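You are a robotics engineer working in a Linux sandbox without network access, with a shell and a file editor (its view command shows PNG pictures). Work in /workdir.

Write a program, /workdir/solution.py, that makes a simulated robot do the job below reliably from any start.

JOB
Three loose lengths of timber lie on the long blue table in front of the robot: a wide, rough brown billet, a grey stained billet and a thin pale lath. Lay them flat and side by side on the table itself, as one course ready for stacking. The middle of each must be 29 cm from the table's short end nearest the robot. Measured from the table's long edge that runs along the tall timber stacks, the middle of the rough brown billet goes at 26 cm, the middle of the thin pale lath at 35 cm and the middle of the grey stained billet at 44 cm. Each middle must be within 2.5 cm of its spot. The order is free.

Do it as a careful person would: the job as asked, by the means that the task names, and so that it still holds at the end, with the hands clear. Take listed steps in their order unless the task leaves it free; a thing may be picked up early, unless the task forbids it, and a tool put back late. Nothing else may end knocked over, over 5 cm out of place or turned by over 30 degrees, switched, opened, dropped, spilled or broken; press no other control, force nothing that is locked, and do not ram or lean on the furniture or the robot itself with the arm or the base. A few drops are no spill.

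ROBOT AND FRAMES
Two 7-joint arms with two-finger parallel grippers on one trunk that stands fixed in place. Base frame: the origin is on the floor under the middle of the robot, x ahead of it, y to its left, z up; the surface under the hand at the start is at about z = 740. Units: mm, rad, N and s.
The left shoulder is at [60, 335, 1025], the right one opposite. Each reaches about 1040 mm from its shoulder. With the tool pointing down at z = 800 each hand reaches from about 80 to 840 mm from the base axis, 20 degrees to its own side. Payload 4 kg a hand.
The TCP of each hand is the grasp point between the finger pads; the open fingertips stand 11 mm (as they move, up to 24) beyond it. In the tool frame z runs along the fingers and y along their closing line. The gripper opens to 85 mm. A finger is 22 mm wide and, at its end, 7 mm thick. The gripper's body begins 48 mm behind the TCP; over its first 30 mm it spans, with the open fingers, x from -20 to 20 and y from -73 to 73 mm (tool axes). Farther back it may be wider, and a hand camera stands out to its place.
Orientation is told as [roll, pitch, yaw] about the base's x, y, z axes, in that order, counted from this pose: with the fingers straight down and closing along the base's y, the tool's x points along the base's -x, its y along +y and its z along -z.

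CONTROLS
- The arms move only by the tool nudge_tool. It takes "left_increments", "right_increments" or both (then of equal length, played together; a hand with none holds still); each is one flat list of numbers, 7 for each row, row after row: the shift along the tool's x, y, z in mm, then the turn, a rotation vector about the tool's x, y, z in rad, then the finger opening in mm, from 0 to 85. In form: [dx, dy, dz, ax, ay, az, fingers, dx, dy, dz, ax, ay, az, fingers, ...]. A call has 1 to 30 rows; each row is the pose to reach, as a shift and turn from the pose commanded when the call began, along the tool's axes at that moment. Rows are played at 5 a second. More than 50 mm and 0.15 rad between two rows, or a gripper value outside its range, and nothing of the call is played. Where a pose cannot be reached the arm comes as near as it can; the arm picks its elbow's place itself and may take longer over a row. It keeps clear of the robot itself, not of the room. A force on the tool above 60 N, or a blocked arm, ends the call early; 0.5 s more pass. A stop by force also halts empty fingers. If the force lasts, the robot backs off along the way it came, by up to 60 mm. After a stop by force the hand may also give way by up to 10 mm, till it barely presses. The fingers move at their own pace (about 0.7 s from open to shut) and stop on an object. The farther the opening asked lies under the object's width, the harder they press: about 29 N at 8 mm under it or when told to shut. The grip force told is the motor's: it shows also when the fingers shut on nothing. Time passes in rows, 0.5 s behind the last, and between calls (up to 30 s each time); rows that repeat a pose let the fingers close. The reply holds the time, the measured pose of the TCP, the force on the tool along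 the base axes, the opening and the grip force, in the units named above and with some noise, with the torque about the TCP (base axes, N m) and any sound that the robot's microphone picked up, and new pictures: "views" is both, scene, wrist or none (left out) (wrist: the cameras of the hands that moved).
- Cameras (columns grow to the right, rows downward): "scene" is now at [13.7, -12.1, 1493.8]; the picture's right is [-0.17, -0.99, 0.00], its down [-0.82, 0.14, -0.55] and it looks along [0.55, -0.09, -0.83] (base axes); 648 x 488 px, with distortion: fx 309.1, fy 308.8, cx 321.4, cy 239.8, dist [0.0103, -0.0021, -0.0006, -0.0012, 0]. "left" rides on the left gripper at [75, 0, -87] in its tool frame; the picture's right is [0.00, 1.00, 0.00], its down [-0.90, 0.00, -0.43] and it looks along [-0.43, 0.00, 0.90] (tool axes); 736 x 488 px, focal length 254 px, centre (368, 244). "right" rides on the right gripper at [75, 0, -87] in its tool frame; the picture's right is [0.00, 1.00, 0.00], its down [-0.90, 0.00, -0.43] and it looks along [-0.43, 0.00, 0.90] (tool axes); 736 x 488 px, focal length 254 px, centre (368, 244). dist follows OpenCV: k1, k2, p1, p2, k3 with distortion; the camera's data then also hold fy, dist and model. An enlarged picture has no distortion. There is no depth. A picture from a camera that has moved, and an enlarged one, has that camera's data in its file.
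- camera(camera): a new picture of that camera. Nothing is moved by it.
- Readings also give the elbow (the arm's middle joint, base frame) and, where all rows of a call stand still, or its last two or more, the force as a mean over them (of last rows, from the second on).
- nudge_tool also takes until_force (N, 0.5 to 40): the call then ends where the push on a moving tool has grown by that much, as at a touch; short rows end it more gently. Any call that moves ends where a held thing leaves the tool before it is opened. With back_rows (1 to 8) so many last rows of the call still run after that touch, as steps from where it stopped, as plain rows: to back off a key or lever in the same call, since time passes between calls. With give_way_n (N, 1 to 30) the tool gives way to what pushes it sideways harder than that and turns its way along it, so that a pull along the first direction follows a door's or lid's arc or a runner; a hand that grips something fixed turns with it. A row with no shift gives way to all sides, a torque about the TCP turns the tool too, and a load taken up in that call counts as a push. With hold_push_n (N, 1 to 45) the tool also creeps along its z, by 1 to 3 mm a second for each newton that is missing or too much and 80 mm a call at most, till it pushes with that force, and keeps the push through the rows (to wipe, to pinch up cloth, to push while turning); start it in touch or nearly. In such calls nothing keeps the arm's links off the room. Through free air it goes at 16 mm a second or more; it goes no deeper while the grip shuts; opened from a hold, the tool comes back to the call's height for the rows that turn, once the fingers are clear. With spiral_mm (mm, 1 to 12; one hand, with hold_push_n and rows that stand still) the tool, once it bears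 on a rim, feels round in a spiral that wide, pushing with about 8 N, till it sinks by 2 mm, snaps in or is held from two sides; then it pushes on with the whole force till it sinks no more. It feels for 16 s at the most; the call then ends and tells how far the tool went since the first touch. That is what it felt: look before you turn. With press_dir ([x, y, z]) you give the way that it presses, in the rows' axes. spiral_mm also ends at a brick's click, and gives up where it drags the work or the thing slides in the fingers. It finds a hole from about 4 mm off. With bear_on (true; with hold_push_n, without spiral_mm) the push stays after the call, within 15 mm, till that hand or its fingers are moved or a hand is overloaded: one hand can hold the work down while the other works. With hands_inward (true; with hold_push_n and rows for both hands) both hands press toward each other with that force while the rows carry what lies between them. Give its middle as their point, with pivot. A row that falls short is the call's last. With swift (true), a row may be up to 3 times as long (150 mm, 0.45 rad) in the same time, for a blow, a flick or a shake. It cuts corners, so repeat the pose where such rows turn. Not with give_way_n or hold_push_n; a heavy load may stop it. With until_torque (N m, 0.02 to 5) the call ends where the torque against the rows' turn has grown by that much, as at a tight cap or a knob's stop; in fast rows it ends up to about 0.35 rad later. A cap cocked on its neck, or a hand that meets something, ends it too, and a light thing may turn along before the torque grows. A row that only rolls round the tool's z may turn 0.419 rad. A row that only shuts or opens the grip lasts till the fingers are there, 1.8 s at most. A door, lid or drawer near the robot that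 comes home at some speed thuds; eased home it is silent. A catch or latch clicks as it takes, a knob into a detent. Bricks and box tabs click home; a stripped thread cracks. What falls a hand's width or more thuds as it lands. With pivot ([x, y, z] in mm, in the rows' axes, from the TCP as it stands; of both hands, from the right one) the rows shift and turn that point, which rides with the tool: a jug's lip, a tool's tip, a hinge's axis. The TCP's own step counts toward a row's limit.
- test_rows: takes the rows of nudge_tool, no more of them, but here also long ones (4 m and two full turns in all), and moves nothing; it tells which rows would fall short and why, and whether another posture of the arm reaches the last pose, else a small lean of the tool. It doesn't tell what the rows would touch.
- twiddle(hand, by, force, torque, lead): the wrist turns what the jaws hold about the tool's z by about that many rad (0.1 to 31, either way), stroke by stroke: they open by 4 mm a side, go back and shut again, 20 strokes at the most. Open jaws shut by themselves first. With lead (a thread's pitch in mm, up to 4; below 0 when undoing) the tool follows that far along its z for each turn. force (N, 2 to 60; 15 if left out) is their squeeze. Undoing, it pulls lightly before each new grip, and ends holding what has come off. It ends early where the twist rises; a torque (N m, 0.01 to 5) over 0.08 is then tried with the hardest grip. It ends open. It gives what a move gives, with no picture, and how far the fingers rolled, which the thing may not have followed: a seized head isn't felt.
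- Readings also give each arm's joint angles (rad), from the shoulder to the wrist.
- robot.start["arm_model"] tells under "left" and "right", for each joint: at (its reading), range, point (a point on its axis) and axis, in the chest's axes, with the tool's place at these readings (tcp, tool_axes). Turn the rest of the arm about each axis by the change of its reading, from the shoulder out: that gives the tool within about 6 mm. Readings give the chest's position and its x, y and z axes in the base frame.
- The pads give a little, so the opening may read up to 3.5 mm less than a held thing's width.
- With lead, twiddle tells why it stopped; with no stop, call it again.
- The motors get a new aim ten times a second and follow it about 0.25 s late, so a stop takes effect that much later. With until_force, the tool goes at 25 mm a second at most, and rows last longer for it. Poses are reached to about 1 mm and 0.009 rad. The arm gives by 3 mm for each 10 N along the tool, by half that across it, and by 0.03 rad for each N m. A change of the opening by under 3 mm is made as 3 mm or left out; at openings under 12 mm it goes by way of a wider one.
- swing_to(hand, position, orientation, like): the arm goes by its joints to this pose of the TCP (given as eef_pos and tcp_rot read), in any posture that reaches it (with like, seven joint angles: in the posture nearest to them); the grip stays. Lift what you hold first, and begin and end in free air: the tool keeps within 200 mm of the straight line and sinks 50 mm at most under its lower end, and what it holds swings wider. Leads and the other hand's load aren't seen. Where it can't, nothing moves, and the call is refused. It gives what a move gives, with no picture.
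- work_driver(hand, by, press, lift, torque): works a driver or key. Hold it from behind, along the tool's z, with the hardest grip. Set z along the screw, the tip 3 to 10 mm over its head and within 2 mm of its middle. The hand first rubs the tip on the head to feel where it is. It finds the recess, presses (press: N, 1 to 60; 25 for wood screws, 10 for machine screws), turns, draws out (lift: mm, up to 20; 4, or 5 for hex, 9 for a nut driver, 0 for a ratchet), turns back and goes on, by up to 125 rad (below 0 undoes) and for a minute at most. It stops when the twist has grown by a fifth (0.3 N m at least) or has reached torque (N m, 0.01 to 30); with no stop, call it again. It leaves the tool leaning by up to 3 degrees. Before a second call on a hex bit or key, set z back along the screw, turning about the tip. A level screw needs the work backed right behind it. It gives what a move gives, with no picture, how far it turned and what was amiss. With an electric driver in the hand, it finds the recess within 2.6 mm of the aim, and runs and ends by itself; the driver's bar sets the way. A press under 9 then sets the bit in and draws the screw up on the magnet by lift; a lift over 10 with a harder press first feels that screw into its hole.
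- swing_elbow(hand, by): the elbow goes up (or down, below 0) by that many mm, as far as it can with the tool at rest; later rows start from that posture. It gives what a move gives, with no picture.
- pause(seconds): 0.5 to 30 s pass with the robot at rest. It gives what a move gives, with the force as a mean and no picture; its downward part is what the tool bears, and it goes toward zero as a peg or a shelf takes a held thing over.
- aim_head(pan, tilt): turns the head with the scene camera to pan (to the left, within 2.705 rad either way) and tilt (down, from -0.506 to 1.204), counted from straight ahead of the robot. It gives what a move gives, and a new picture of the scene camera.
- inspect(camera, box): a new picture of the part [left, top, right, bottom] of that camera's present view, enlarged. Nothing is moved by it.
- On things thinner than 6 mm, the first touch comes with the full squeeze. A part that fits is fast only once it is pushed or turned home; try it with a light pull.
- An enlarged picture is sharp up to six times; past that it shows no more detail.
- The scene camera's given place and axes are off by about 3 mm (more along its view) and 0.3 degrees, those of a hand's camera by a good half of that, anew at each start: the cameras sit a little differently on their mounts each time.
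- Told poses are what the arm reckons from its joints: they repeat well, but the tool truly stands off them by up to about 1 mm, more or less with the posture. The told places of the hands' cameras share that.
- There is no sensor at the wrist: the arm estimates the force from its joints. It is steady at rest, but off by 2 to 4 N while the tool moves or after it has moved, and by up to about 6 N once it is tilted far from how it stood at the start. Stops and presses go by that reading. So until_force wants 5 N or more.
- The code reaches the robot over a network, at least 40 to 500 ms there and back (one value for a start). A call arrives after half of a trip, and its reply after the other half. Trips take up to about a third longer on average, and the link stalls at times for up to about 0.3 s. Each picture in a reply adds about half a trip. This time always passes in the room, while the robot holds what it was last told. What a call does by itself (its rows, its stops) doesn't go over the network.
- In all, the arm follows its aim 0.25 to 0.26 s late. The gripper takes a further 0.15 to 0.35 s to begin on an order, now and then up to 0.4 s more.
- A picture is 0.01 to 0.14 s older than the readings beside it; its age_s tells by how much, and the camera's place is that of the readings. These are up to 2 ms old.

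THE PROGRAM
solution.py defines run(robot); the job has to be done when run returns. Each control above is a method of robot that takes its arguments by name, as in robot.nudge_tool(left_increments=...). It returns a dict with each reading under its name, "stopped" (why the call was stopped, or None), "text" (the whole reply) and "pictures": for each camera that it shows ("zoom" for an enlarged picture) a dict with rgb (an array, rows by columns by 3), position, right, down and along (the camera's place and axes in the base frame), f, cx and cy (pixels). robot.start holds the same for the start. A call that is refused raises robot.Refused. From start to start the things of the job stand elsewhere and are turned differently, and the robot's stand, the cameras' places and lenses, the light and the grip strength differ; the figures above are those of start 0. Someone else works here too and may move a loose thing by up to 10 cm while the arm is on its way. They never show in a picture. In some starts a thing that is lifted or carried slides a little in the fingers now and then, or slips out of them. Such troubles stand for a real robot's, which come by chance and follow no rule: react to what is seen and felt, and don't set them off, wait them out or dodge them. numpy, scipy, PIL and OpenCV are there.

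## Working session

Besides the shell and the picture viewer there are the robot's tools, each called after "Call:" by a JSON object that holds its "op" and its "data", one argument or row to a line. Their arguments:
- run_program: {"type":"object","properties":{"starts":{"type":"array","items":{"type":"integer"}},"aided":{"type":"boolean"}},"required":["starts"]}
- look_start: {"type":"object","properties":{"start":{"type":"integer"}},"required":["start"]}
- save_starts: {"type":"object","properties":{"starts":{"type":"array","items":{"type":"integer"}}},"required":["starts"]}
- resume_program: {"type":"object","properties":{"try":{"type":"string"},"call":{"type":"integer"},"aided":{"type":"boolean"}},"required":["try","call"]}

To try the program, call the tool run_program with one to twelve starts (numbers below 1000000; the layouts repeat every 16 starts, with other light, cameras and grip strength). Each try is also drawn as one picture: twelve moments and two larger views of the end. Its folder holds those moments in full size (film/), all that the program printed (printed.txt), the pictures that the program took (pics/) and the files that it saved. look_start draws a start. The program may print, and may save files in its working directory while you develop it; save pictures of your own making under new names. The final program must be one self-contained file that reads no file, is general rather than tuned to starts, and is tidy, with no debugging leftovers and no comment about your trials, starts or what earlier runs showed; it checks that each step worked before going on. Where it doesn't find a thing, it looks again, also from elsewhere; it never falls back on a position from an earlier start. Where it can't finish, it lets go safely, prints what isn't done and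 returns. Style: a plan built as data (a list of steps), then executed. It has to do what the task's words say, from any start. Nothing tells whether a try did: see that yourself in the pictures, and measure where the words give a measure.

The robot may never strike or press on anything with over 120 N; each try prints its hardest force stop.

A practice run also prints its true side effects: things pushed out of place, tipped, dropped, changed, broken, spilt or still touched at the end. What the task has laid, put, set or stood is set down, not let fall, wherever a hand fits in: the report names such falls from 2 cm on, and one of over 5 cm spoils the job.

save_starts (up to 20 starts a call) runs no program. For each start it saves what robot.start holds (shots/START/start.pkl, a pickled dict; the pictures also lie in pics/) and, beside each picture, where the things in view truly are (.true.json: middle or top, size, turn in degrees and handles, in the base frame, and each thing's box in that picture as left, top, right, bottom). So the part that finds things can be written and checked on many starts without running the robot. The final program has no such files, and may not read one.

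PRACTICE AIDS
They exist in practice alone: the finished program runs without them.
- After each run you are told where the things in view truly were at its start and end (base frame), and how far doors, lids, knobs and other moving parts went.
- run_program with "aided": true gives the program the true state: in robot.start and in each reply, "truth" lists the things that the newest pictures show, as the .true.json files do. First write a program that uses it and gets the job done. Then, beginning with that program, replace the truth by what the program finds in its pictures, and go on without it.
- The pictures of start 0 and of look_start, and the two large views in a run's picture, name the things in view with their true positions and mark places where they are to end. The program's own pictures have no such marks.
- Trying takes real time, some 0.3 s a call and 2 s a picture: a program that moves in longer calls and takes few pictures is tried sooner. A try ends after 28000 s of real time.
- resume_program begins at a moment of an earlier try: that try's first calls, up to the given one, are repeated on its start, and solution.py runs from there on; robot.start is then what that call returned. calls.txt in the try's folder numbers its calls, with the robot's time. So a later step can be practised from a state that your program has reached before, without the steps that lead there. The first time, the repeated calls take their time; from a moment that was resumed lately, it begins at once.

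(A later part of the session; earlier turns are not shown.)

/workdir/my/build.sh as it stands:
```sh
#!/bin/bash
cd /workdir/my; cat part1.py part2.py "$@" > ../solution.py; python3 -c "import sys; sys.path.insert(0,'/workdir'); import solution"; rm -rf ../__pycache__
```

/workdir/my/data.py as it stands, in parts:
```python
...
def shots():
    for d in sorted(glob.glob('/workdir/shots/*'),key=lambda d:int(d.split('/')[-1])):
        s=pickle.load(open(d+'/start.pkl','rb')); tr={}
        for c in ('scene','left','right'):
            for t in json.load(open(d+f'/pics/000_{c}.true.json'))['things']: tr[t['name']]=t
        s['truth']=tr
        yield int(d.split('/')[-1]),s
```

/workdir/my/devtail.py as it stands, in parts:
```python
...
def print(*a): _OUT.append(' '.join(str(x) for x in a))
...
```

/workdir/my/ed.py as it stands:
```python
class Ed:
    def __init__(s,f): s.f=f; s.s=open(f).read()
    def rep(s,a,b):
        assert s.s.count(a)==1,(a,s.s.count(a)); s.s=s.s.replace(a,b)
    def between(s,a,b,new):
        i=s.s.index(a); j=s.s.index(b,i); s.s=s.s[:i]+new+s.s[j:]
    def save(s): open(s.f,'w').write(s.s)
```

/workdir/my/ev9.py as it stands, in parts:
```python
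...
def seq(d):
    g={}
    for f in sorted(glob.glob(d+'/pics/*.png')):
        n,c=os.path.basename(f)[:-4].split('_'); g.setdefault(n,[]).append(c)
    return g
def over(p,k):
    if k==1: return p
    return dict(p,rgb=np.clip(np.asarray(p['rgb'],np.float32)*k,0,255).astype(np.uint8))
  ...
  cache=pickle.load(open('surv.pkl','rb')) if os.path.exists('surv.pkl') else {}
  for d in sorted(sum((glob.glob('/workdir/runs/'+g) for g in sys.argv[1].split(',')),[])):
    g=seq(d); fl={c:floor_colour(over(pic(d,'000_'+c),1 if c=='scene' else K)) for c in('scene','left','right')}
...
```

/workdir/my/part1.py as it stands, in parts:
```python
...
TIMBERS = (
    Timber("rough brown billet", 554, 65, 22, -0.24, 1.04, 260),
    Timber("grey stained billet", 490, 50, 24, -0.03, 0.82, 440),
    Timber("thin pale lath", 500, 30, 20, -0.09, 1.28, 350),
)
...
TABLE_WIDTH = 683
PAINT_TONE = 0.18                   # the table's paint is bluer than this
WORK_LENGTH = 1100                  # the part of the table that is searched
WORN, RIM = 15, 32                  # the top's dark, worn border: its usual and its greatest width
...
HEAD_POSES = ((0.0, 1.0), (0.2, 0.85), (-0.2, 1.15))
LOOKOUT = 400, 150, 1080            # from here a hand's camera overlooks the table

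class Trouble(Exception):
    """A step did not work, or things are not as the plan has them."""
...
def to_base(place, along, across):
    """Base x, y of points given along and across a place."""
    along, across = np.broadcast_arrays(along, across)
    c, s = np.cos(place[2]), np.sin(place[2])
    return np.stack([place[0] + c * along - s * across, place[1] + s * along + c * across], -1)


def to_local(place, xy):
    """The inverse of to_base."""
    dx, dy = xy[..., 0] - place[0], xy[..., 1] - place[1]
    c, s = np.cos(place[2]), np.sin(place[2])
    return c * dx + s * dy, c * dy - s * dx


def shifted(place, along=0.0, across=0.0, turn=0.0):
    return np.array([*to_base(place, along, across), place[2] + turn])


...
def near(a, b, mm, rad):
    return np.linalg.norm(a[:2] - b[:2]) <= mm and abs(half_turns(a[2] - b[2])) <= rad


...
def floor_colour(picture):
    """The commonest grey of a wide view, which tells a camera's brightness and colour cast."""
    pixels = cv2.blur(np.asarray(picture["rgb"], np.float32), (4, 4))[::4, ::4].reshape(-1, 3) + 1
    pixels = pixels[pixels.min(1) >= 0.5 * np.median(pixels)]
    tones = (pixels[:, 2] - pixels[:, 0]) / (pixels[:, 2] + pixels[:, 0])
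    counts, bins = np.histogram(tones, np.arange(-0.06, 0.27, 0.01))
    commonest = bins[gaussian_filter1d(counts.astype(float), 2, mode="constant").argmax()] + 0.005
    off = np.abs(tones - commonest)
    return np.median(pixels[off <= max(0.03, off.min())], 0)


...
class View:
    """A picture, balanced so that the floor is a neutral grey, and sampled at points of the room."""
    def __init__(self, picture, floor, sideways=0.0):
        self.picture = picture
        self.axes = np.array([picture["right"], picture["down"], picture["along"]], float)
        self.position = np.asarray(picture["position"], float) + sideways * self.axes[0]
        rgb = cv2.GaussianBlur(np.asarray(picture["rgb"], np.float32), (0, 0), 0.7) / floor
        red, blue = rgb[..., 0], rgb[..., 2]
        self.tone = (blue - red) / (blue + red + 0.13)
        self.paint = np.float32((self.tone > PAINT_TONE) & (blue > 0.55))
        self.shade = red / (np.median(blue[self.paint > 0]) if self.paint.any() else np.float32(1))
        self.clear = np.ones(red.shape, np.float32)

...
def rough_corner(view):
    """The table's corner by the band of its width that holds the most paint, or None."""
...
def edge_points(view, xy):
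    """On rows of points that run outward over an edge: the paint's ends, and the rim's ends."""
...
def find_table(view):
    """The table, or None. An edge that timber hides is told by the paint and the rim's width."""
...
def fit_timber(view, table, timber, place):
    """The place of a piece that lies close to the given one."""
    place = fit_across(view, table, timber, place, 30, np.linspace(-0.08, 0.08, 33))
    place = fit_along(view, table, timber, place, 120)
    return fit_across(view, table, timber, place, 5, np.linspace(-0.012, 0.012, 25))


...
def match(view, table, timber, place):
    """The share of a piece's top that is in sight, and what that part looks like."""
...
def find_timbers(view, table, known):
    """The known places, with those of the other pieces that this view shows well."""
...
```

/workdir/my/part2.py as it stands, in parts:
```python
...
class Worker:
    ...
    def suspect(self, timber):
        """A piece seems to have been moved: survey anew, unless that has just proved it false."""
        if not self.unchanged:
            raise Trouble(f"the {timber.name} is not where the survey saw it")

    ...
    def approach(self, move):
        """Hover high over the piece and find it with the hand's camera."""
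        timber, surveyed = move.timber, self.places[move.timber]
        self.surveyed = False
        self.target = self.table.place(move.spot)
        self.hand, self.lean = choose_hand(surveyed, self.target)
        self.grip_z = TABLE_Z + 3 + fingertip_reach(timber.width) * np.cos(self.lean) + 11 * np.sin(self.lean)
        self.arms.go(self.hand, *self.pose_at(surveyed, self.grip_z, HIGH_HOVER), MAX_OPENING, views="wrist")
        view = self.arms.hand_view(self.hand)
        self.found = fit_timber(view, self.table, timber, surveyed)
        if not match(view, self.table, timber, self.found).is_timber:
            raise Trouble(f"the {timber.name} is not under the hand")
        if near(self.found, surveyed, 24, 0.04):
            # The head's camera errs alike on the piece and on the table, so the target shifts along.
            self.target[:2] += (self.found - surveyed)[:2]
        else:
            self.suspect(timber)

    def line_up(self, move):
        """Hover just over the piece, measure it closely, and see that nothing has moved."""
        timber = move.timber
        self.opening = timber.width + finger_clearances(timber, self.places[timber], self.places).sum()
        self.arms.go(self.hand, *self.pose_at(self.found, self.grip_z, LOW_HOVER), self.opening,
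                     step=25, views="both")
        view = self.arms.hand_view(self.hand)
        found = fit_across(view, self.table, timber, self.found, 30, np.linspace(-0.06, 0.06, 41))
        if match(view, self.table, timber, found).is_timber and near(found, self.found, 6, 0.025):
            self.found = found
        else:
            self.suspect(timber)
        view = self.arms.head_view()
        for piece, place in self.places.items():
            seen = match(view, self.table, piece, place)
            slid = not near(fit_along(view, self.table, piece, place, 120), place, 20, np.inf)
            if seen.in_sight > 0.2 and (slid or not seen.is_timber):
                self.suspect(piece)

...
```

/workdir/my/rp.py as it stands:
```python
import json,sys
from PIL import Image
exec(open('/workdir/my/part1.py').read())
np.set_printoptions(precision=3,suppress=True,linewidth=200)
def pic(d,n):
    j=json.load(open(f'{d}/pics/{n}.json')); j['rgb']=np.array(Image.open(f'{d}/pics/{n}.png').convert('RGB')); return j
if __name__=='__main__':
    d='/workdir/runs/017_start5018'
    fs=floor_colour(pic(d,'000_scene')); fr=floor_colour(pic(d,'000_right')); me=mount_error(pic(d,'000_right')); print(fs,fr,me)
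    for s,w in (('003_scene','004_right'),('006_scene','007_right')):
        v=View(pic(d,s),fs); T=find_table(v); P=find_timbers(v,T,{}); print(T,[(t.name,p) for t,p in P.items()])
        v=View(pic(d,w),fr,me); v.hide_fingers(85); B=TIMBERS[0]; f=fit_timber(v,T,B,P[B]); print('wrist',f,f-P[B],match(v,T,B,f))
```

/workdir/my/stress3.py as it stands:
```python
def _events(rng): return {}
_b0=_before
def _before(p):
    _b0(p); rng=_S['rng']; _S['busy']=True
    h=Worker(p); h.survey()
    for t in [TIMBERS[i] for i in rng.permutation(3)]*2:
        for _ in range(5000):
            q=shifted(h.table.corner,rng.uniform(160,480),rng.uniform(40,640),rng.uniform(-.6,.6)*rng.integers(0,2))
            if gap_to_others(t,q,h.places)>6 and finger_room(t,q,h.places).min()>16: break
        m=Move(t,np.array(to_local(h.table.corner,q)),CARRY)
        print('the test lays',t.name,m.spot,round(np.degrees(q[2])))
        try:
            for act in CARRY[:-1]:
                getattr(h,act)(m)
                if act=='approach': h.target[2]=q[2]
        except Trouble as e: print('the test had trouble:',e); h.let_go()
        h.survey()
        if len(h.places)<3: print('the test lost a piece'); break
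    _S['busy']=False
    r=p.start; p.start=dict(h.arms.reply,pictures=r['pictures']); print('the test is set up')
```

```bash
cd /workdir/my; cp part1.py part1_v4.py; cp part2.py part2_v4.py; cp ../solution.py solution_v4.py; python3 ev9.py '006*,015*,017*' 1.6 > /tmp/old16.txt 2>&1; tail -30 /tmp/old16.txt; cat > /tmp/e1.py <<'E'
import sys; sys.path.insert(0,'/workdir/my')
from ed import Ed
e=Ed('/workdir/my/part1.py')
e.rep('''        rgb = cv2.GaussianBlur(np.asarray(picture["rgb"], np.float32), (0, 0), 0.7) / floor
        red, blue = rgb[..., 0], rgb[..., 2]
        self.tone = (blue - red) / (blue + red + 0.13)
''','''        rgb = cv2.GaussianBlur(np.asarray(picture["rgb"], np.float32), (0, 0), 0.7)
        red, blue = rgb[..., 0] / floor[0], rgb[..., 2] / floor[2]
        self.tone = (blue - red) / (blue + red + 0.13)
        # Where glare on the paint burns out the blue alone, it is bluer than the picture can tell.
        self.tone[(rgb[..., 2] > BURNT_OUT) & (rgb[..., 0] < BURNT_OUT) & (self.tone > 0.01)] += PAINT_TONE
''')
e.rep('''    pixels = pixels[pixels.min(1) >= 0.5 * np.median(pixels)]
''','''    pixels = pixels[(pixels.min(1) >= 0.5 * np.median(pixels)) & (pixels[:, 0] < BURNT_OUT)]
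''')
e.rep('''WORK_LENGTH = 1100 ''','''BURNT_OUT = 248                     # a colour's value above this tells nothing
WORK_LENGTH = 1100 ''')
e.save()
E
python3 /tmp/e1.py; mv surv.pkl surv_old.pkl; for k in 1 1.25 1.6; do echo == $k; python3 ev9.py '006*,015*,017*' $k | tail -30; done
```

```text
006_start1004 004 right rough brown billet [30.     4.65   0.115] True [251.938 254.812 254.188]
006_start1008 004 right rough brown billet [24.994  3.25   0.573] True [256. 256. 256.]
006_start1010 006 right rough brown billet [60.992  2.11   0.573] True [251.188 250.375 245.5  ]
017_start5018 004 right rough brown billet [54.  3.  0.] True [256. 256. 256.]
017_start5018 007 right rough brown billet [51.  3.  0.] True [256. 256. 256.]
017_start5019 004 right rough brown billet [52.  2.  0.] True [256. 256. 256.]
113 mean [4.513 0.957 0.118] std [11.302  4.588  0.249] max [60.992 14.     0.859]
== 1
113 mean [1.009 1.002 0.098] std [5.091 4.49  0.235] max [11.    13.985  0.859]
== 1.25
017_start5018 004 right rough brown billet [53.997  3.27   0.286] True [188.375 187.562 208.812]
113 mean [0.903 0.981 0.089] std [7.157 4.526 0.235] max [53.997 13.985  0.859]
== 1.6
006_start1008 036 left grey stained billet [-3.     2.985  0.286] False [237.312 252.    256.   ]
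  line_up 006_start1008 037 left grey stained billet [0. 0. 0.] False
017_start5018 004 right rough brown billet [54.  3.  0.] True [230.5   237.812 256.   ]
017_start5018 007 right rough brown billet [50.999  2.755  0.115] True [230.5   237.812 256.   ]
113 mean [1.142 0.858 0.086] std [8.561 4.566 0.233] max [54.    13.98   0.859]
```

```bash
cd /workdir/my; cat > /tmp/e1.py <<'E'
import sys; sys.path.insert(0,'/workdir/my')
from ed import Ed
e=Ed('/workdir/my/part1.py')
e.rep("(self.tone > 0.01)] += PAINT_TONE","(self.tone > 0.03)] += PAINT_TONE")
e.save()
e=Ed('/workdir/my/part2.py')
e.between('''        self.found = fit_timber(view, self.table, timber, surveyed)''','''    def line_up(self, move):''','''        found = fit_timber(view, self.table, timber, surveyed)
        if not (match(view, self.table, timber, found).is_timber and near(found, surveyed, *CAMERAS_DIFFER)):
            self.suspect(timber)
            # Glare misleads the hand's camera about the ends sooner than about the sides.
            found = shifted(found, along=to_local(found, surveyed)[0])
            if not near(found, surveyed, *CAMERAS_DIFFER):
                raise Trouble(f"the {timber.name} is not under the hand")
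        self.found = found
        # The head's camera errs alike on the piece and on the table, so the target shifts along.
        self.target[:2] += (found - surveyed)[:2]

''')
e.save()
e=Ed('/workdir/my/part1.py')
e.rep('''LOOKOUT = 400, 150, 1080 ''','''CAMERAS_DIFFER = 24, 0.04           # mm and rad, at most, about a piece that has not moved
LOOKOUT = 400, 150, 1080 ''')
e.save()
E
python3 /tmp/e1.py; rm surv.pkl; (for k in 1 1.25 1.6; do echo == $k; python3 ev9.py '006*,015*,017*' $k | tail -30; done > /tmp/o1.txt 2>&1 &  (python3 ev4.py f 0; python3 ev4.py f 1.5 5; python3 ev4.py f 1.5 7) > /tmp/o2.txt 2>&1; wait); cat /tmp/o1.txt /tmp/o2.txt
```

```text
== 1
113 mean [1.026 1.002 0.098] std [5.126 4.49  0.235] max [12.    13.985  0.859]
== 1.25
017_start5018 004 right rough brown billet [53.997  3.27   0.286] True [188.375 187.562 208.812]
113 mean [0.965 0.981 0.093] std [7.129 4.526 0.234] max [53.997 13.985  0.859]
== 1.6
017_start5018 004 right rough brown billet [54.  3.  0.] True [230.5   237.812 256.   ]
017_start5018 007 right rough brown billet [50.997  3.255  0.286] True [230.5   237.812 256.   ]
113 mean [1.443 0.907 0.093] std [8.562 4.564 0.235] max [54.    13.98   0.859]
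table 75 [ -1.8   4.9  -0.  682.5] [3.4 4.4 0.2 4. ] [-10.2  -7.6  -0.4 673.6] [  5.3  16.9   0.3 693.7]
brown 75 [3.7 0.4] [3.2 3.5] [ 9.  12.9] colour [ 99. 100. 100.] [ 90.4  88.1 100. ] [ 99.9 100.  100. ]
grey 75 [-0.8 -4.5] [3.8 3.5] [10.  11.5] colour [ 99.8 100.  100. ] [97.  87.4 99.7] [100. 100. 100.]
lath 75 [ 1.4 -0.9] [2.5 3.4] [7.  9.9] colour [ 94.6 100.  100. ] [ 93.1  87.6 100. ] [ 96.2 100.  100. ]
006_start1007 tab [10.1  5.5] yaw 0.24 w 683 True | brown [-6.   2.7] -0.5 | grey [-15.   -4.3] 0.0 | lath [-7.  -1.3] 0.0 0.5s
006_start1014 no table [220.1 211.8 236.1]
016_start3013 tab [-5.8 -8.2] yaw 0.45 w 690 True | brown [ 2.  18.2] -0.4 | grey [4.  0.7] -0.6 | lath [-3.   3.7] -0.3 0.9s
table 74 [ -1.8   4.5  -0.1 683.3] [3.6 4.9 0.2 4.9] [-10.1  -9.9  -0.5 673.1] [ 10.1  16.6   0.5 701.7]
brown 74 [3.8 1.3] [3.3 4. ] [10.  18.2] colour [ 98.3 100.  100. ] [64.2 87.4 99.9] [100. 100. 100.]
grey 74 [-0.9 -4.4] [4.4 3.9] [15.  12.1] colour [ 99.9 100.  100. ] [95.4 86.6 99.3] [100. 100. 100.]
lath 74 [ 1.2 -0.7] [2.7 3.9] [ 7.  10.3] colour [ 94.3 100.  100. ] [ 0.  87.6 85.4] [ 96.2 100.  100. ]
013_start1121 no table [166.4 194.1 242.8]
016_start3010 no table [207.3 220.8 232.3]
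016_start3013 tab [-5.6 -6.5] yaw 0.44 w 684 True | brown [ 6.  17.7] -0.3 | grey [ 7.  -2.9] -0.6 | lath [3.  4.2] -0.2 1.1s
table 73 [ -2.1   4.5  -0.1 683.6] [3.3 4.8 0.2 4.9] [-10.   -7.9  -0.5 674.5] [  5.3  17.5   0.4 699.4]
brown 73 [4.5 1.5] [3.  4.2] [10.  17.7] colour [ 98. 100. 100.] [66.7 88.1 99.8] [ 99.7 100.  100. ]
grey 73 [-0.8 -4.3] [4.3 4.2] [12.  12.5] colour [ 99.9 100.  100. ] [71.8 86.6 99.1] [100. 100. 100.]
lath 73 [ 1.4 -0.4] [2.7 3.8] [ 7.  12.7] colour [ 94.4 100.  100. ] [ 0.  87.6 99.5] [ 97.8 100.  100. ]
```

```bash
cd /workdir/my; cat > ev10.py <<'E'
from ev9 import *
ds=sorted(sum((glob.glob('/workdir/runs/'+g) for g in '006*,01*'.split(',')),[]))
F=[]
for d in ds+sorted(glob.glob('/workdir/shots/*')):
    try: F.append(floor_colour(pic(d,'000_scene')))
    except Exception as e: pass
F=np.array(F); print(len(F),F.mean(0),F.std(0),F.min(0),F.max(0))
for K in map(float,sys.argv[1:]):
  bad=0
  for d in ds:
    n=[n for n,cs in seq(d).items() if cs==['scene']][0]
    fl=floor_colour(over(pic(d,'000_scene'),K)); v=View(over(pic(d,n+'_scene'),K),fl); T=find_table(v)
    v0=View(pic(d,n+'_scene'),floor_colour(pic(d,'000_scene'))); T0=find_table(v0)
    if T is None:
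        r=rough_corner(v); outward = np.arange(-45.0, 30.0); lengthwise = np.arange(40.0, WORK_LENGTH, 6)[:, None]; crosswise = np.arange(30.0, TABLE_WIDTH - 30, 6)[:, None]
        rows = ((-outward, crosswise), (lengthwise, -outward), (lengthwise, TABLE_WIDTH + outward))
        print(K,os.path.basename(d),'no table',fl,r-T0.corner,[len(x) for a,c in rows for x in edge_points(v, to_base(r, a, c))]); continue
    P=find_timbers(v,T,{}); P0=find_timbers(v0,T0,{})
    e=[np.abs(np.array(to_local(T.corner,P[t]))-to_local(T0.corner,P0[t])).max() if t in P else 999 for t in TIMBERS]
    if max(e)>8: print(K,os.path.basename(d),fl,np.array(e))
E
(python3 ev10.py 0.7 1.15 > /tmp/o1.txt 2>&1 & python3 ev10.py 1.3 1.45 > /tmp/o2.txt 2>&1; wait); cat /tmp/o1.txt /tmp/o2.txt
```

```text
162 [148.999 155.938 176.968] [15.126 15.138 16.484] [109.188 117.438 137.812] [191.375 196.062 219.562]
162 [148.999 155.938 176.968] [15.126 15.138 16.484] [109.188 117.438 137.812] [191.375 196.062 219.562]
1.3 006_start1004 no table [199.562 195.875 205.312] [-26.484  81.563  -0.082] [83, 65, 66, 33, 17, 0]
1.3 012_start1113 [221.312 226.875 247.875] [2. 8. 2.]
1.3 015_start3007 no table [218.188 216.625 230.688] [-26.644  99.66   -0.092] [67, 63, 44, 60, 4, 0]
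1.45 006_start1004 no table [206.375 198.688 206.062] [-26.065  86.545  -0.082] [63, 67, 58, 40, 11, 0]
1.45 006_start1006 no table [186.    180.938 199.812] [-222.426  632.855   -0.571] [14, 25, 7, 22, 0, 0]
1.45 006_start1008 no table [210.938 209.031 231.875] [-43.5   225.886  -0.198] [44, 34, 10, 41, 0, 0]
1.45 012_start1113 [220.438 217.062 235.188] [999.      7.    315.085]
1.45 012_start1114 no table [226.125 232.375 245.875] [-5.717 -4.687 -0.001] [73, 85, 174, 74, 15, 0]
1.45 014_start1133 [203.125 202.562 225.688] [2. 8. 1.]
1.45 014_start1137 no table [205.5   194.875 200.   ] [-26.839 133.561  -0.128] [45, 52, 35, 37, 10, 0]
1.45 015_start3003 [178.969 168.    177.906] [6. 5. 9.]
1.45 015_start3007 [217.062 214.594 230.688] [999.      4.    414.767]
1.45 016_start3014 no table [173.75  175.844 198.562] [-50.315 144.362  -0.15 ] [54, 30, 53, 53, 6, 40]
1.45 017_start5011 no table [205.5   214.594 240.438] [-22.726  84.271  -0.075] [70, 65, 63, 47, 25, 21]
1.45 017_start5013 no table [200.812 199.125 218.062] [-18.484  52.399  -0.05 ] [78, 87, 87, 30, 13, 0]
```

```bash
cd /workdir/my; cat > t7.py <<'E'
from ev9 import *
ims=[]
for d,K in (('006_start1004',1.3),('015_start3007',1.3),('017_start5013',1.45)):
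    d='/workdir/runs/'+d; n=[n for n,cs in seq(d).items() if cs==['scene']][0]
    fl=floor_colour(over(pic(d,'000_scene'),K)); p=over(pic(d,n+'_scene'),K); v=View(p,fl); print(fl,floor_colour(pic(d,'000_scene'))*K)
    ims.append(np.vstack([p['rgb'][...,::-1],cv2.cvtColor(np.uint8(v.paint*255),cv2.COLOR_GRAY2BGR)]))
cv2.imwrite('a.png',np.hstack(ims))
E
python3 t7.py
```

```text
[199.562 195.875 205.312] [233.919 239.85  259.269]
[218.188 216.625 230.688] [241.962 254.881 282.912]
[200.812 199.125 218.062] [232.181 244.234 277.403]
```

View /workdir/my/a.png

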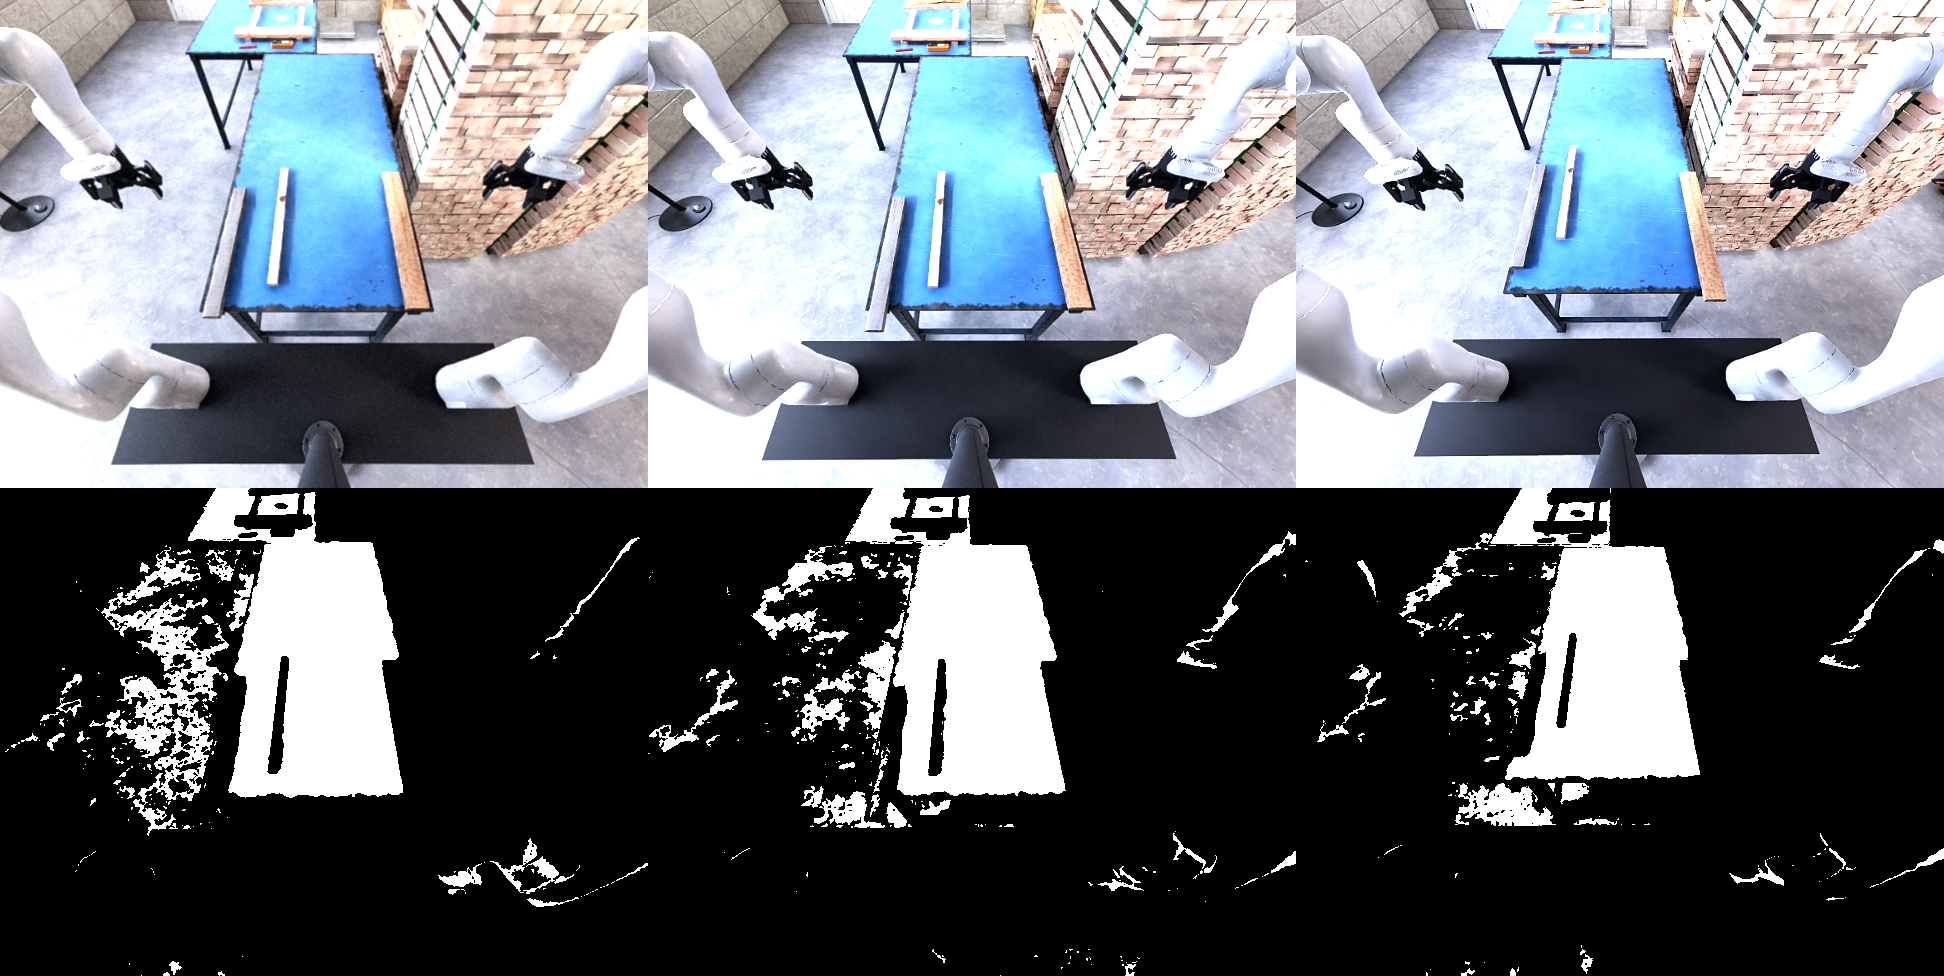

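```bash
cd /workdir/my; cat > /tmp/e1.py <<'E'
import sys; sys.path.insert(0,'/workdir/my')
from ed import Ed
e=Ed('/workdir/my/part1.py')
e.between('''        red, blue = rgb[..., 0] / floor[0], rgb[..., 2] / floor[2]''','''        self.paint = np.float32(''','''        red, green, blue = np.moveaxis(rgb / floor, 2, 0)
        self.tone = (blue - red) / (blue + red + 0.13)
        # Glare on the paint burns out its blue, but leaves it greener than any timber.
        self.tone[(rgb[..., 2] > BURNT_OUT) & (green > 1.1 * red)] += PAINT_TONE
''')
e.rep('''    pixels = pixels[(pixels.min(1) >= 0.5 * np.median(pixels)) & (pixels[:, 0] < BURNT_OUT)]
''','''    pixels = pixels[pixels.min(1) >= 0.5 * np.median(pixels)]
''')
e.save()
E
python3 /tmp/e1.py; rm surv.pkl; (for k in 1 1.25 1.6; do echo == $k; python3 ev9.py '006*,015*,017*' $k | tail -30; done > /tmp/o1.txt 2>&1 &  python3 ev10.py 1.3 1.45 > /tmp/o2.txt 2>&1; wait); cat /tmp/o1.txt /tmp/o2.txt
```

```text
== 1
113 mean [1.    1.002 0.098] std [5.104 4.49  0.235] max [11.    13.985  0.859]
== 1.25
113 mean [0.549 0.98  0.092] std [5.233 4.523 0.234] max [13.997 13.985  0.859]
== 1.6
017_start5018 004 right rough brown billet [54.  3.  0.] True [256. 256. 256.]
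017_start5018 007 right rough brown billet [51.  3.  0.] True [256. 256. 256.]
113 mean [1.08  0.913 0.099] std [8.548 4.589 0.234] max [54.    13.98   0.859]
162 [149.005 155.944 176.971] [15.137 15.145 16.487] [109.188 117.438 137.812] [191.812 196.062 219.562]
1.3 012_start1113 [247.438 252.25  256.   ] [999.   8. 999.]
1.45 006_start1004 [254.    255.125 256.   ] [999.   5. 999.]
1.45 006_start1008 [210.938 209.031 231.875] [999.      5.    408.947]
1.45 011_start1101 no table [255.375 256.    256.   ] [-201.112  522.837   -0.443] [17, 0, 8, 22, 4, 21]
1.45 012_start1113 [256. 256. 256.] [999.   7. 999.]
1.45 013_start1120 [253.125 255.812 256.   ] [999.   4. 999.]
1.45 015_start3007 [256. 256. 256.] [999 999 999]
1.45 016_start3013 [253.812 255.875 256.   ] [999.    3.3 999. ]
```

```bash
cd /workdir/my; ( (python3 ev7.py 'runs/01[1-5]*'; python3 ev8.py 'runs/014_*' a; python3 ev8.py 'runs/013_*' a ) > /tmp/o1.txt 2>&1 &  (python3 ev4.py f 0; python3 ev4.py f 1.5 5; python3 ev4.py f 1.5 7) > /tmp/o2.txt 2>&1; wait); cat /tmp/o1.txt /tmp/o2.txt; ./build.sh; awk 'length>110' ../solution.py; diff solution_v4.py ../solution.py
```

```text
011_start1009 11 thin pale lath Match(in_sight=np.float64(0.2699724517906336), is_timber=np.False_, right_colour=np.False_) 120
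011_start1101 8 thin pale lath Match(in_sight=np.float64(0.34710743801652894), is_timber=np.False_, right_colour=np.False_) 120
011_start1105 5 rough brown billet Match(in_sight=np.float64(0.2617283950617284), is_timber=np.False_, right_colour=np.False_) -12
brown 80 own,sight,wood min [0.77 0.89 1.  ] med [0.98 1.   1.  ]
grey 80 own,sight,wood min [0.99 0.88 0.99] med [1. 1. 1.]
lath 80 own,sight,wood min [0.92 0.92 1.  ] med [0.94 1.   1.  ]
brown 71 own,sight,wood min [0.89 0.89 1.  ] med [0.99 1.   1.  ]
grey 71 own,sight,wood min [0.97 0.83 0.99] med [1. 1. 1.]
lath 71 own,sight,wood min [0.92 0.73 1.  ] med [0.94 1.   1.  ]
table 75 [ -1.8   4.9  -0.  682.5] [3.4 4.4 0.2 4. ] [-10.2  -7.6  -0.4 673.6] [  5.3  16.9   0.3 693.7]
brown 75 [3.7 0.4] [3.2 3.5] [ 9.  12.9] colour [ 99. 100. 100.] [ 90.4  88.1 100. ] [ 99.9 100.  100. ]
grey 75 [-0.8 -4.5] [3.8 3.5] [10.  11.5] colour [ 99.8 100.  100. ] [97.  87.4 99.7] [100. 100. 100.]
lath 75 [ 1.5 -0.9] [2.5 3.4] [7.  9.9] colour [ 94.6 100.  100. ] [ 93.1  87.6 100. ] [ 96.2 100.  100. ]
006_start1007 tab [10.1  5.5] yaw 0.24 w 683 True | brown [-6.   2.7] -0.5 | grey [-15.   -4.3] 0.0 | lath [-7.  -1.3] 0.0 0.4s
006_start1014 no table [234.2 223.1 241.8]
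table 74 [ -1.8   4.6  -0.1 683.3] [3.7 4.7 0.2 4.8] [-10.1  -9.9  -0.5 673.1] [ 10.1  16.6   0.3 701.7]
brown 74 [3.9 1.1] [3.2 3.6] [10.  12.1] colour [ 98.2 100.  100. ] [64.1 86.9 99.9] [100. 100. 100.]
grey 74 [-0.9 -4.5] [4.4 3.9] [15.  12.1] colour [ 99.9 100.  100. ] [89.8 86.6 99.3] [100. 100. 100.]
lath 74 [ 1.1 -0.8] [2.8 3.9] [ 8.  10.3] colour [ 94.1 100.  100. ] [ 0.5 87.6 96.7] [ 96.2 100.  100. ]
005_start5 tab [-2.3  3.3] yaw 0.02 w 685 True | brown [ 4.  12.3] 0.0 | grey [ 1.  -3.7] 0.0 lath MISSING 0.4s
013_start1121 no table [166.4 194.1 242.8]
016_start3010 no table [207.3 220.8 232.3]
016_start3013 tab [-5.6 -6.5] yaw 0.44 w 684 True | brown [ 6.  17.7] -0.3 | grey [ 7.  -2.9] -0.6 | lath [3.  4.2] -0.2 0.5s
table 73 [ -2.1   4.5  -0.1 683.6] [3.3 4.8 0.2 4.9] [-10.   -7.2  -0.5 675. ] [  5.3  17.5   0.4 699.4]
brown 73 [4.5 1.5] [3.1 4.2] [10.  17.7] colour [ 98. 100. 100.] [66.8 88.1 99.8] [ 99.7 100.  100. ]
grey 73 [-0.8 -4.3] [4.3 4.2] [11.  12.5] colour [ 99.9 100.  100. ] [73.5 87.4 99.1] [100. 100. 100.]
lath 72 [ 1.5 -0.5] [2.8 3.9] [ 8.  12.7] colour [ 94.4 100.  100. ] [ 0.  87.6 99.8] [ 97.8 100.  100. ]
30a31
> BURNT_OUT = 248                     # a colour's value above this tells nothing
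59a61
> CAMERAS_DIFFER = 24, 0.04           # mm and rad, at most, about a piece that has not moved
189,190c191,192
<         rgb = cv2.GaussianBlur(np.asarray(picture["rgb"], np.float32), (0, 0), 0.7) / floor
<         red, blue = rgb[..., 0], rgb[..., 2]
---
>         rgb = cv2.GaussianBlur(np.asarray(picture["rgb"], np.float32), (0, 0), 0.7)
>         red, green, blue = np.moveaxis(rgb / floor, 2, 0)
191a194,195
>         # Glare on the paint burns out its blue, but leaves it greener than any timber.
>         self.tone[(rgb[..., 2] > BURNT_OUT) & (green > 1.1 * red)] += PAINT_TONE
703,709c707,708
<         self.found = fit_timber(view, self.table, timber, surveyed)
<         if not match(view, self.table, timber, self.found).is_timber:
<             raise Trouble(f"the {timber.name} is not under the hand")
<         if near(self.found, surveyed, 24, 0.04):
<             # The head's camera errs alike on the piece and on the table, so the target shifts along.
<             self.target[:2] += (self.found - surveyed)[:2]
<         else:
---
>         found = fit_timber(view, self.table, timber, surveyed)
>         if not (match(view, self.table, timber, found).is_timber and near(found, surveyed, *CAMERAS_DIFFER)):
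710a710,716
>             # Glare misleads the hand's camera about the ends sooner than about the sides.
>             found = shifted(found, along=to_local(found, surveyed)[0])
>             if not near(found, surveyed, *CAMERAS_DIFFER):
>                 raise Trouble(f"the {timber.name} is not under the hand")
>         self.found = found
>         # The head's camera errs alike on the piece and on the table, so the target shifts along.
>         self.target[:2] += (found - surveyed)[:2]
```

```bash
cd /workdir/my; cat > /tmp/e1.py <<'E'
import sys; sys.path.insert(0,'/workdir/my')
from ed import Ed
e=Ed('/workdir/my/part1.py')
e.rep('''        self.tone[(rgb[..., 2] > BURNT_OUT) & (green > 1.1 * red)] += PAINT_TONE
''','''        self.tone[(rgb[..., 2] > BURNT_OUT) & (rgb[..., 0] < BURNT_OUT) & (green > 1.1 * red)] += PAINT_TONE
''')
e.save()
E
python3 /tmp/e1.py; cat > t8.py <<'E'
from ev9 import *
F=[]
for d in sorted(glob.glob('/workdir/runs/0[01]*')+glob.glob('/workdir/shots/*')):
    for c in ('scene','left','right'):
        try: f=floor_colour(pic(d,'000_'+c)); F.append([f[1]/f[0],f[2]/f[0]])
        except Exception as e: pass
F=np.array(F); print(len(F),F.mean(0),F.std(0),F.min(0),F.max(0))
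E
(python3 t8.py; python3 ev9.py '006*,015*,017*' 1 )> /tmp/o1.txt 2>&1 & python3 ev4.py f 1.5 7 > /tmp/o2.txt; wait; cat /tmp/o1.txt /tmp/o2.txt
```

```text
552 [1.024 1.153] [0.046 0.083] [0.876 0.924] [1.164 1.394]
113 mean [1.    1.002 0.098] std [5.104 4.49  0.235] max [11.    13.985  0.859]
013_start1121 no table [166.4 194.1 242.8]
016_start3010 no table [207.3 220.8 232.3]
016_start3013 tab [-5.6 -6.5] yaw 0.44 w 684 True | brown [ 6.  17.7] -0.3 | grey [ 7.  -2.9] -0.6 | lath [3.  4.2] -0.2 0.4s
table 73 [ -2.1   4.5  -0.1 683.6] [3.3 4.8 0.2 4.9] [-10.   -7.2  -0.5 675. ] [  5.3  17.5   0.4 699.4]
brown 73 [4.5 1.5] [3.1 4.2] [10.  17.7] colour [ 98. 100. 100.] [66.8 88.1 99.8] [ 99.7 100.  100. ]
grey 73 [-0.8 -4.3] [4.3 4.2] [11.  12.5] colour [ 99.9 100.  100. ] [73.5 87.4 99.1] [100. 100. 100.]
lath 73 [ 1.3 -0.5] [3.  3.9] [ 8.  12.7] colour [ 94.3 100.  100. ] [ 0.  87.6 99.8] [ 97.8 100.  100. ]
```

```bash
cd /workdir/my; cat > stress5.py <<'E'

_ft=fit_timber
def fit_timber(view,table,timber,place):
    p=_ft(view,table,timber,place)
    return shifted(p,along=55) if view.picture['f']<280 and timber!=TIMBERS[2] else p
E
./build.sh devtail.py stress5.py
```

```text
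(no output)
```

Call:
{"op": "run_program", "data": {
  "starts": [5018,3020],
  "aided": false
}}

```text
start 5018: the program ran to its end; ended at 132 s after 60 calls; force stops 0; side effects: billet m15 is still touched; picture: runs/018_start5018/film.png
truly, at the start (base frame, mm): rough dark billet middle [470.0, -274.0, 751.0], turned 90.0 degrees; far table top top [370.0, -30.0, 740.0], turned 90.0 degrees; sticker lath middle [505.0, 181.0, 750.0], turned 90.0 degrees; stained billet middle [498.0, 279.0, 752.0], turned 90.0 degrees
truly, at the end (base frame, mm): rough dark billet middle [435.0, -110.0, 751.0], turned 90.0 degrees; far table top top [370.0, -30.0, 740.0], turned 90.0 degrees; sticker lath middle [488.0, -22.0, 750.0], turned 90.0 degrees; stained billet middle [433.0, 71.0, 752.0], turned 90.0 degrees
planning anew: the rough brown billet is not where the survey saw it
planning anew: the rough brown billet is not where the survey saw it
planning anew: the rough brown billet is not where the survey saw it
done: the three pieces lie on their spots

start 3020: the program ran to its end; ended at 102 s after 48 calls; force stops 0; side effects: none; picture: runs/018_start3020/film.png
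truly, at the start (base frame, mm): rough dark billet middle [529.0, -273.0, 751.0], turned 90.0 degrees; far table top top [420.0, 20.0, 740.0], turned 90.0 degrees; sticker lath middle [578.0, 152.0, 750.0], turned 90.0 degrees; stained billet middle [474.0, 315.0, 752.0], turned 90.0 degrees
truly, at the end (base frame, mm): rough dark billet middle [536.0, -66.0, 751.0], turned 90.0 degrees; far table top top [420.0, 20.0, 740.0], turned 90.0 degrees; sticker lath middle [536.0, 26.0, 750.0], turned 89.0 degrees; stained billet middle [541.0, 119.0, 752.0], turned 89.0 degrees
planning anew: the rough brown billet is not where the survey saw it
planning anew: the grey stained billet is not where the survey saw it
done: the three pieces lie on their spots
```

```bash
cd /workdir/my; ./build.sh devtail.py stress.py stress3.py
```

```text
(no output)
```

Call:
{"op": "run_program", "data": {
  "starts": [3021,3022,3023,3024],
  "aided": false
}}

```text
start 3021: the program ran to its end; ended at 245 s after 117 calls; force stops 0; side effects: none; picture: runs/019_start3021/film.png
truly, at the start (base frame, mm): rough dark billet middle [471.0, -146.0, 751.0], turned 90.0 degrees; far table top top [420.0, -30.0, 740.0], turned 90.0 degrees; sticker lath middle [494.0, 204.0, 750.0], turned 90.0 degrees; stained billet middle [429.0, 260.0, 752.0], turned 90.0 degrees
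truly, at the end (base frame, mm): rough dark billet middle [538.0, -114.0, 751.0], turned 90.0 degrees; far table top top [420.0, -30.0, 740.0], turned 90.0 degrees; sticker lath middle [538.0, -23.0, 750.0], turned 90.0 degrees; stained billet middle [538.0, 63.0, 752.0], turned 90.0 degrees
the events: {}
the test lays rough brown billet [398.71 209.99] -16
the test lays thin pale lath [405.49  69.42] 0
the test had trouble: the fingers met something on their way down at the thin pale lath
the test lays grey stained billet [294.68 452.98] 0
the test lays rough brown billet [175.86 169.78] 0
the test lays thin pale lath [283.93 276.71] -1
the test lays grey stained billet [420.03 484.66] 32
the test is set up
done: the three pieces lie on their spots

start 3022: the program ran to its end; ended at 269 s after 121 calls; force stops 0; side effects: none; picture: runs/019_start3022/film.png
truly, at the start (base frame, mm): rough dark billet middle [605.0, -214.0, 751.0], turned 90.0 degrees; far table top top [470.0, 20.0, 740.0], turned 90.0 degrees; sticker lath middle [586.0, 235.0, 750.0], turned 90.0 degrees; stained billet middle [485.0, 312.0, 752.0], turned 90.0 degrees
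truly, at the end (base frame, mm): rough dark billet middle [582.0, -66.0, 751.0], turned 90.0 degrees; far table top top [470.0, 20.0, 740.0], turned 90.0 degrees; sticker lath middle [585.0, 26.0, 750.0], turned 90.0 degrees; stained billet middle [585.0, 112.0, 752.0], turned 90.0 degrees
the events: {}
the test lays rough brown billet [228.81 128.12] 0
the test lays grey stained billet [404.51 381.83] 0
the test lays thin pale lath [336.96 267.71] -4
the test lays rough brown billet [248.19 604.3 ] 26
the test lays grey stained billet [465.25  67.99] 0
the test lays thin pale lath [443.29 232.82] 20
the test is set up
done: the three pieces lie on their spots

start 3023: the program ran to its end; ended at 267 s after 123 calls; force stops 0; side effects: none; picture: runs/019_start3023/film.png
truly, at the start (base frame, mm): rough dark billet middle [526.0, -323.0, 751.0], turned 90.0 degrees; far table top top [420.0, -30.0, 740.0], turned 90.0 degrees; sticker lath middle [567.0, 113.0, 750.0], turned 90.0 degrees; stained billet middle [431.0, 267.0, 752.0], turned 90.0 degrees
truly, at the end (base frame, mm): rough dark billet middle [532.0, -114.0, 751.0], turned 90.0 degrees; far table top top [420.0, -30.0, 740.0], turned 90.0 degrees; sticker lath middle [537.0, -22.0, 750.0], turned 90.0 degrees; stained billet middle [534.0, 68.0, 752.0], turned 90.0 degrees
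the events: {}
the test lays grey stained billet [162.47 250.5 ] 0
the test lays thin pale lath [450.02 604.99] 13
the test lays rough brown billet [461.9  80.4] -6
the test lays grey stained billet [242.7  626.67] 28
the test lays thin pale lath [307.51 279.89] -1
the test lays rough brown billet [409.78 109.91] 13
the test is set up
done: the three pieces lie on their spots

start 3024: the program ran to its end; ended at 277 s after 136 calls; force stops 0; side effects: none; picture: runs/019_start3024/film.png
truly, at the start (base frame, mm): rough dark billet middle [566.0, -313.0, 751.0], turned 90.0 degrees; far table top top [420.0, -80.0, 740.0], turned 90.0 degrees; sticker lath middle [559.0, 114.0, 750.0], turned 90.0 degrees; stained billet middle [490.0, 229.0, 752.0], turned 90.0 degrees
truly, at the end (base frame, mm): rough dark billet middle [536.0, -168.0, 751.0], turned 90.0 degrees; far table top top [420.0, -80.0, 740.0], turned 90.0 degrees; sticker lath middle [538.0, -74.0, 750.0], turned 90.0 degrees; stained billet middle [542.0, 16.0, 752.0], turned 90.0 degrees
the events: {}
the test lays rough brown billet [370.21  50.3 ] 2
the test lays grey stained billet [310.04 320.28] 0
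the test lays thin pale lath [403.44 572.93] 0
the test lays rough brown billet [322.69 456.89] 0
the test lays grey stained billet [182.07 260.47] 0
the test lays thin pale lath [185.25 344.01] 0
the test is set up
done: the three pieces lie on their spots
```

```bash
cd /workdir/my; ./build.sh; md5sum ../solution.py; tail -5 ../solution.py
```

```text
2d5d4e0676befc69b44b52e5a15dd694  ../solution.py
                getattr(worker, step.action)(step.move)
        except (Trouble, robot.Refused) as trouble:
            print(f"planning anew: {trouble}")
    undone = worker.left_to_do()
    print("not done: " + "; ".join(undone) if undone else "done: the three pieces lie on their spots")
```

```bash
cd /workdir/runs/018_start5018; cat pics/003_scene.json; echo; cat ../018_start3020/pics/003_scene.json; echo; grep -v '^    ' out.txt | cut -c1-200; tail -8 out.txt | cut -c1-200; ls
```

```text
{"position": [13.6, -0.0, 1492.5], "right": [-0.0005, -1.0, 0.0], "down": [-0.8423, 0.0005, -0.539], "along": [0.539, -0.0003, -0.8423], "f": 256.5, "cx": 321.4, "cy": 239.8, "fy": 256.3, "dist": [0.0103, -0.0021, -0.0006, -0.0012, 0], "model": "radial", "age_s": 0.026}
{"position": [13.7, 0.0, 1492.6], "right": [-0.0001, -1.0, 0.0], "down": [-0.8409, 0.0001, -0.5412], "along": [0.5412, -0.0001, -0.8409], "f": 308.7, "cx": 321.4, "cy": 239.8, "fy": 308.4, "dist": [0.0103, -0.0021, -0.0006, -0.0012, 0], "model": "radial", "age_s": 0.127}
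SURVEY [ 197.41 -370.23   -0.  ] 674 [('brown', [320.0, 98.8, 0.1]), ('stained', [350.0, 640.9, -0.3]), ('pale', [303.0, 548.7, 0.0])]
MOVE rough brown billet [286.37 256.74] descend
  found right 0.0 [ 527.62 -269.08   -0.  ] target [ 494.32 -111.1    -0.  ] open None
planning anew: the rough brown billet is not where the survey saw it
SURVEY [ 197.57 -370.27   -0.  ] 674 [('brown', [320.0, 98.8, 0.1]), ('stained', [350.0, 641.4, -0.3]), ('pale', [303.0, 548.6, 0.0])]
MOVE rough brown billet [286.3  256.68] descend
  found right 0.0 [ 526.75 -269.1     0.  ] target [ 493.33 -111.11   -0.  ] open 85.0
  found right 0.0 [ 526.75 -269.6     0.  ] target [ 493.33 -111.11   -0.  ] open 85.0
SURVEY [ 197.2  -370.46   -0.  ] 675 [('brown', [286.0, 261.2, 0.3]), ('stained', [350.0, 641.7, -0.3]), ('pale', [303.0, 548.9, 0.0])]
MOVE thin pale lath [286.3  345.53] descend
  found left 0.0 [509.48 180.74   0.  ] target [492.31 -22.61  -0.  ] open 85.0
planning anew: the rough brown billet is not where the survey saw it
SURVEY [ 197.32 -370.54   -0.  ] 675 [('brown', [285.0, 261.7, 0.3]), ('stained', [350.0, 641.6, -0.3]), ('pale', [303.0, 548.9, 0.0])]
MOVE thin pale lath [286.5  345.78] descend
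  found left 0.0 [509.52 180.67   0.  ] target [492.58 -22.4   -0.  ] open 52.0
  found left 0.0 [509.51 181.67   0.  ] target [492.58 -22.4   -0.  ] open 52.0
SURVEY [ 197.56 -370.52   -0.  ] 674 [('brown', [285.0, 263.8, 0.6]), ('stained', [350.0, 642.4, -0.3]), ('pale', [286.0, 346.7, 0.2])]
MOVE grey stained billet [286.5  434.69] descend
  found left 0.0 [554.67 278.86   0.  ] target [490.83  71.22  -0.  ] open 52.0
planning anew: the rough brown billet is not where the survey saw it
SURVEY [ 197.92 -370.63   -0.  ] 674 [('brown', [285.0, 263.6, 0.6]), ('stained', [350.0, 642.3, -0.3]), ('pale', [286.0, 346.6, 0.1])]
MOVE grey stained billet [286.22 434.26] descend
  found left 0.0 [554.71 278.72  -0.  ] target [490.69  70.79  -0.  ] open 72.0
  found left 0.0 [554.71 279.72  -0.  ] target [490.69  70.79  -0.  ] open 72.0
SURVEY [ 197.28 -370.4    -0.  ] 674 [('brown', [286.0, 263.2, 0.6]), ('stained', [279.0, 438.1, 0.0]), ('pale', [286.0, 349.1, 0.0])]
done: the three pieces lie on their spots
    54 t118.4 carry left [489.3, 71.0, 799.1] F[-0.4, 0.0, -4.6] o50.0 j7 1.829
    55 t121.4 set_down left [490.4, 70.8, 764.7] F[-0.3, 0.1, -0.9] o50.0 j7 1.796
    56 t123.6 release left [490.4, 71.3, 764.8] F[0.2, 0.2, -0.7] o72.7 j7 1.794
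    57 t125.4 survey left [491.2, 71.2, 828.3] F[-0.3, -0.4, -0.8] o72.7 j7 1.862
    58 t127.0 survey left [468.6, 83.7, 930.4] F[0.1, -0.6, -2.0] o72.7 j7 1.925
    59 t130.1 survey left [451.8, 455.7, 1000.3] F[-0.7, -0.5, -0.8] o85.3 j7 2.389
SURVEY [ 197.28 -370.4    -0.  ] 674 [('brown', [286.0, 263.2, 0.6]), ('stained', [279.0, 438.1, 0.0]), ('pale', [286.0, 349.1, 0.0])]
done: the three pieces lie on their spots
calls.txt
film
film.png
log.pkl
out.txt
pics
printed.txt
solution.py
```

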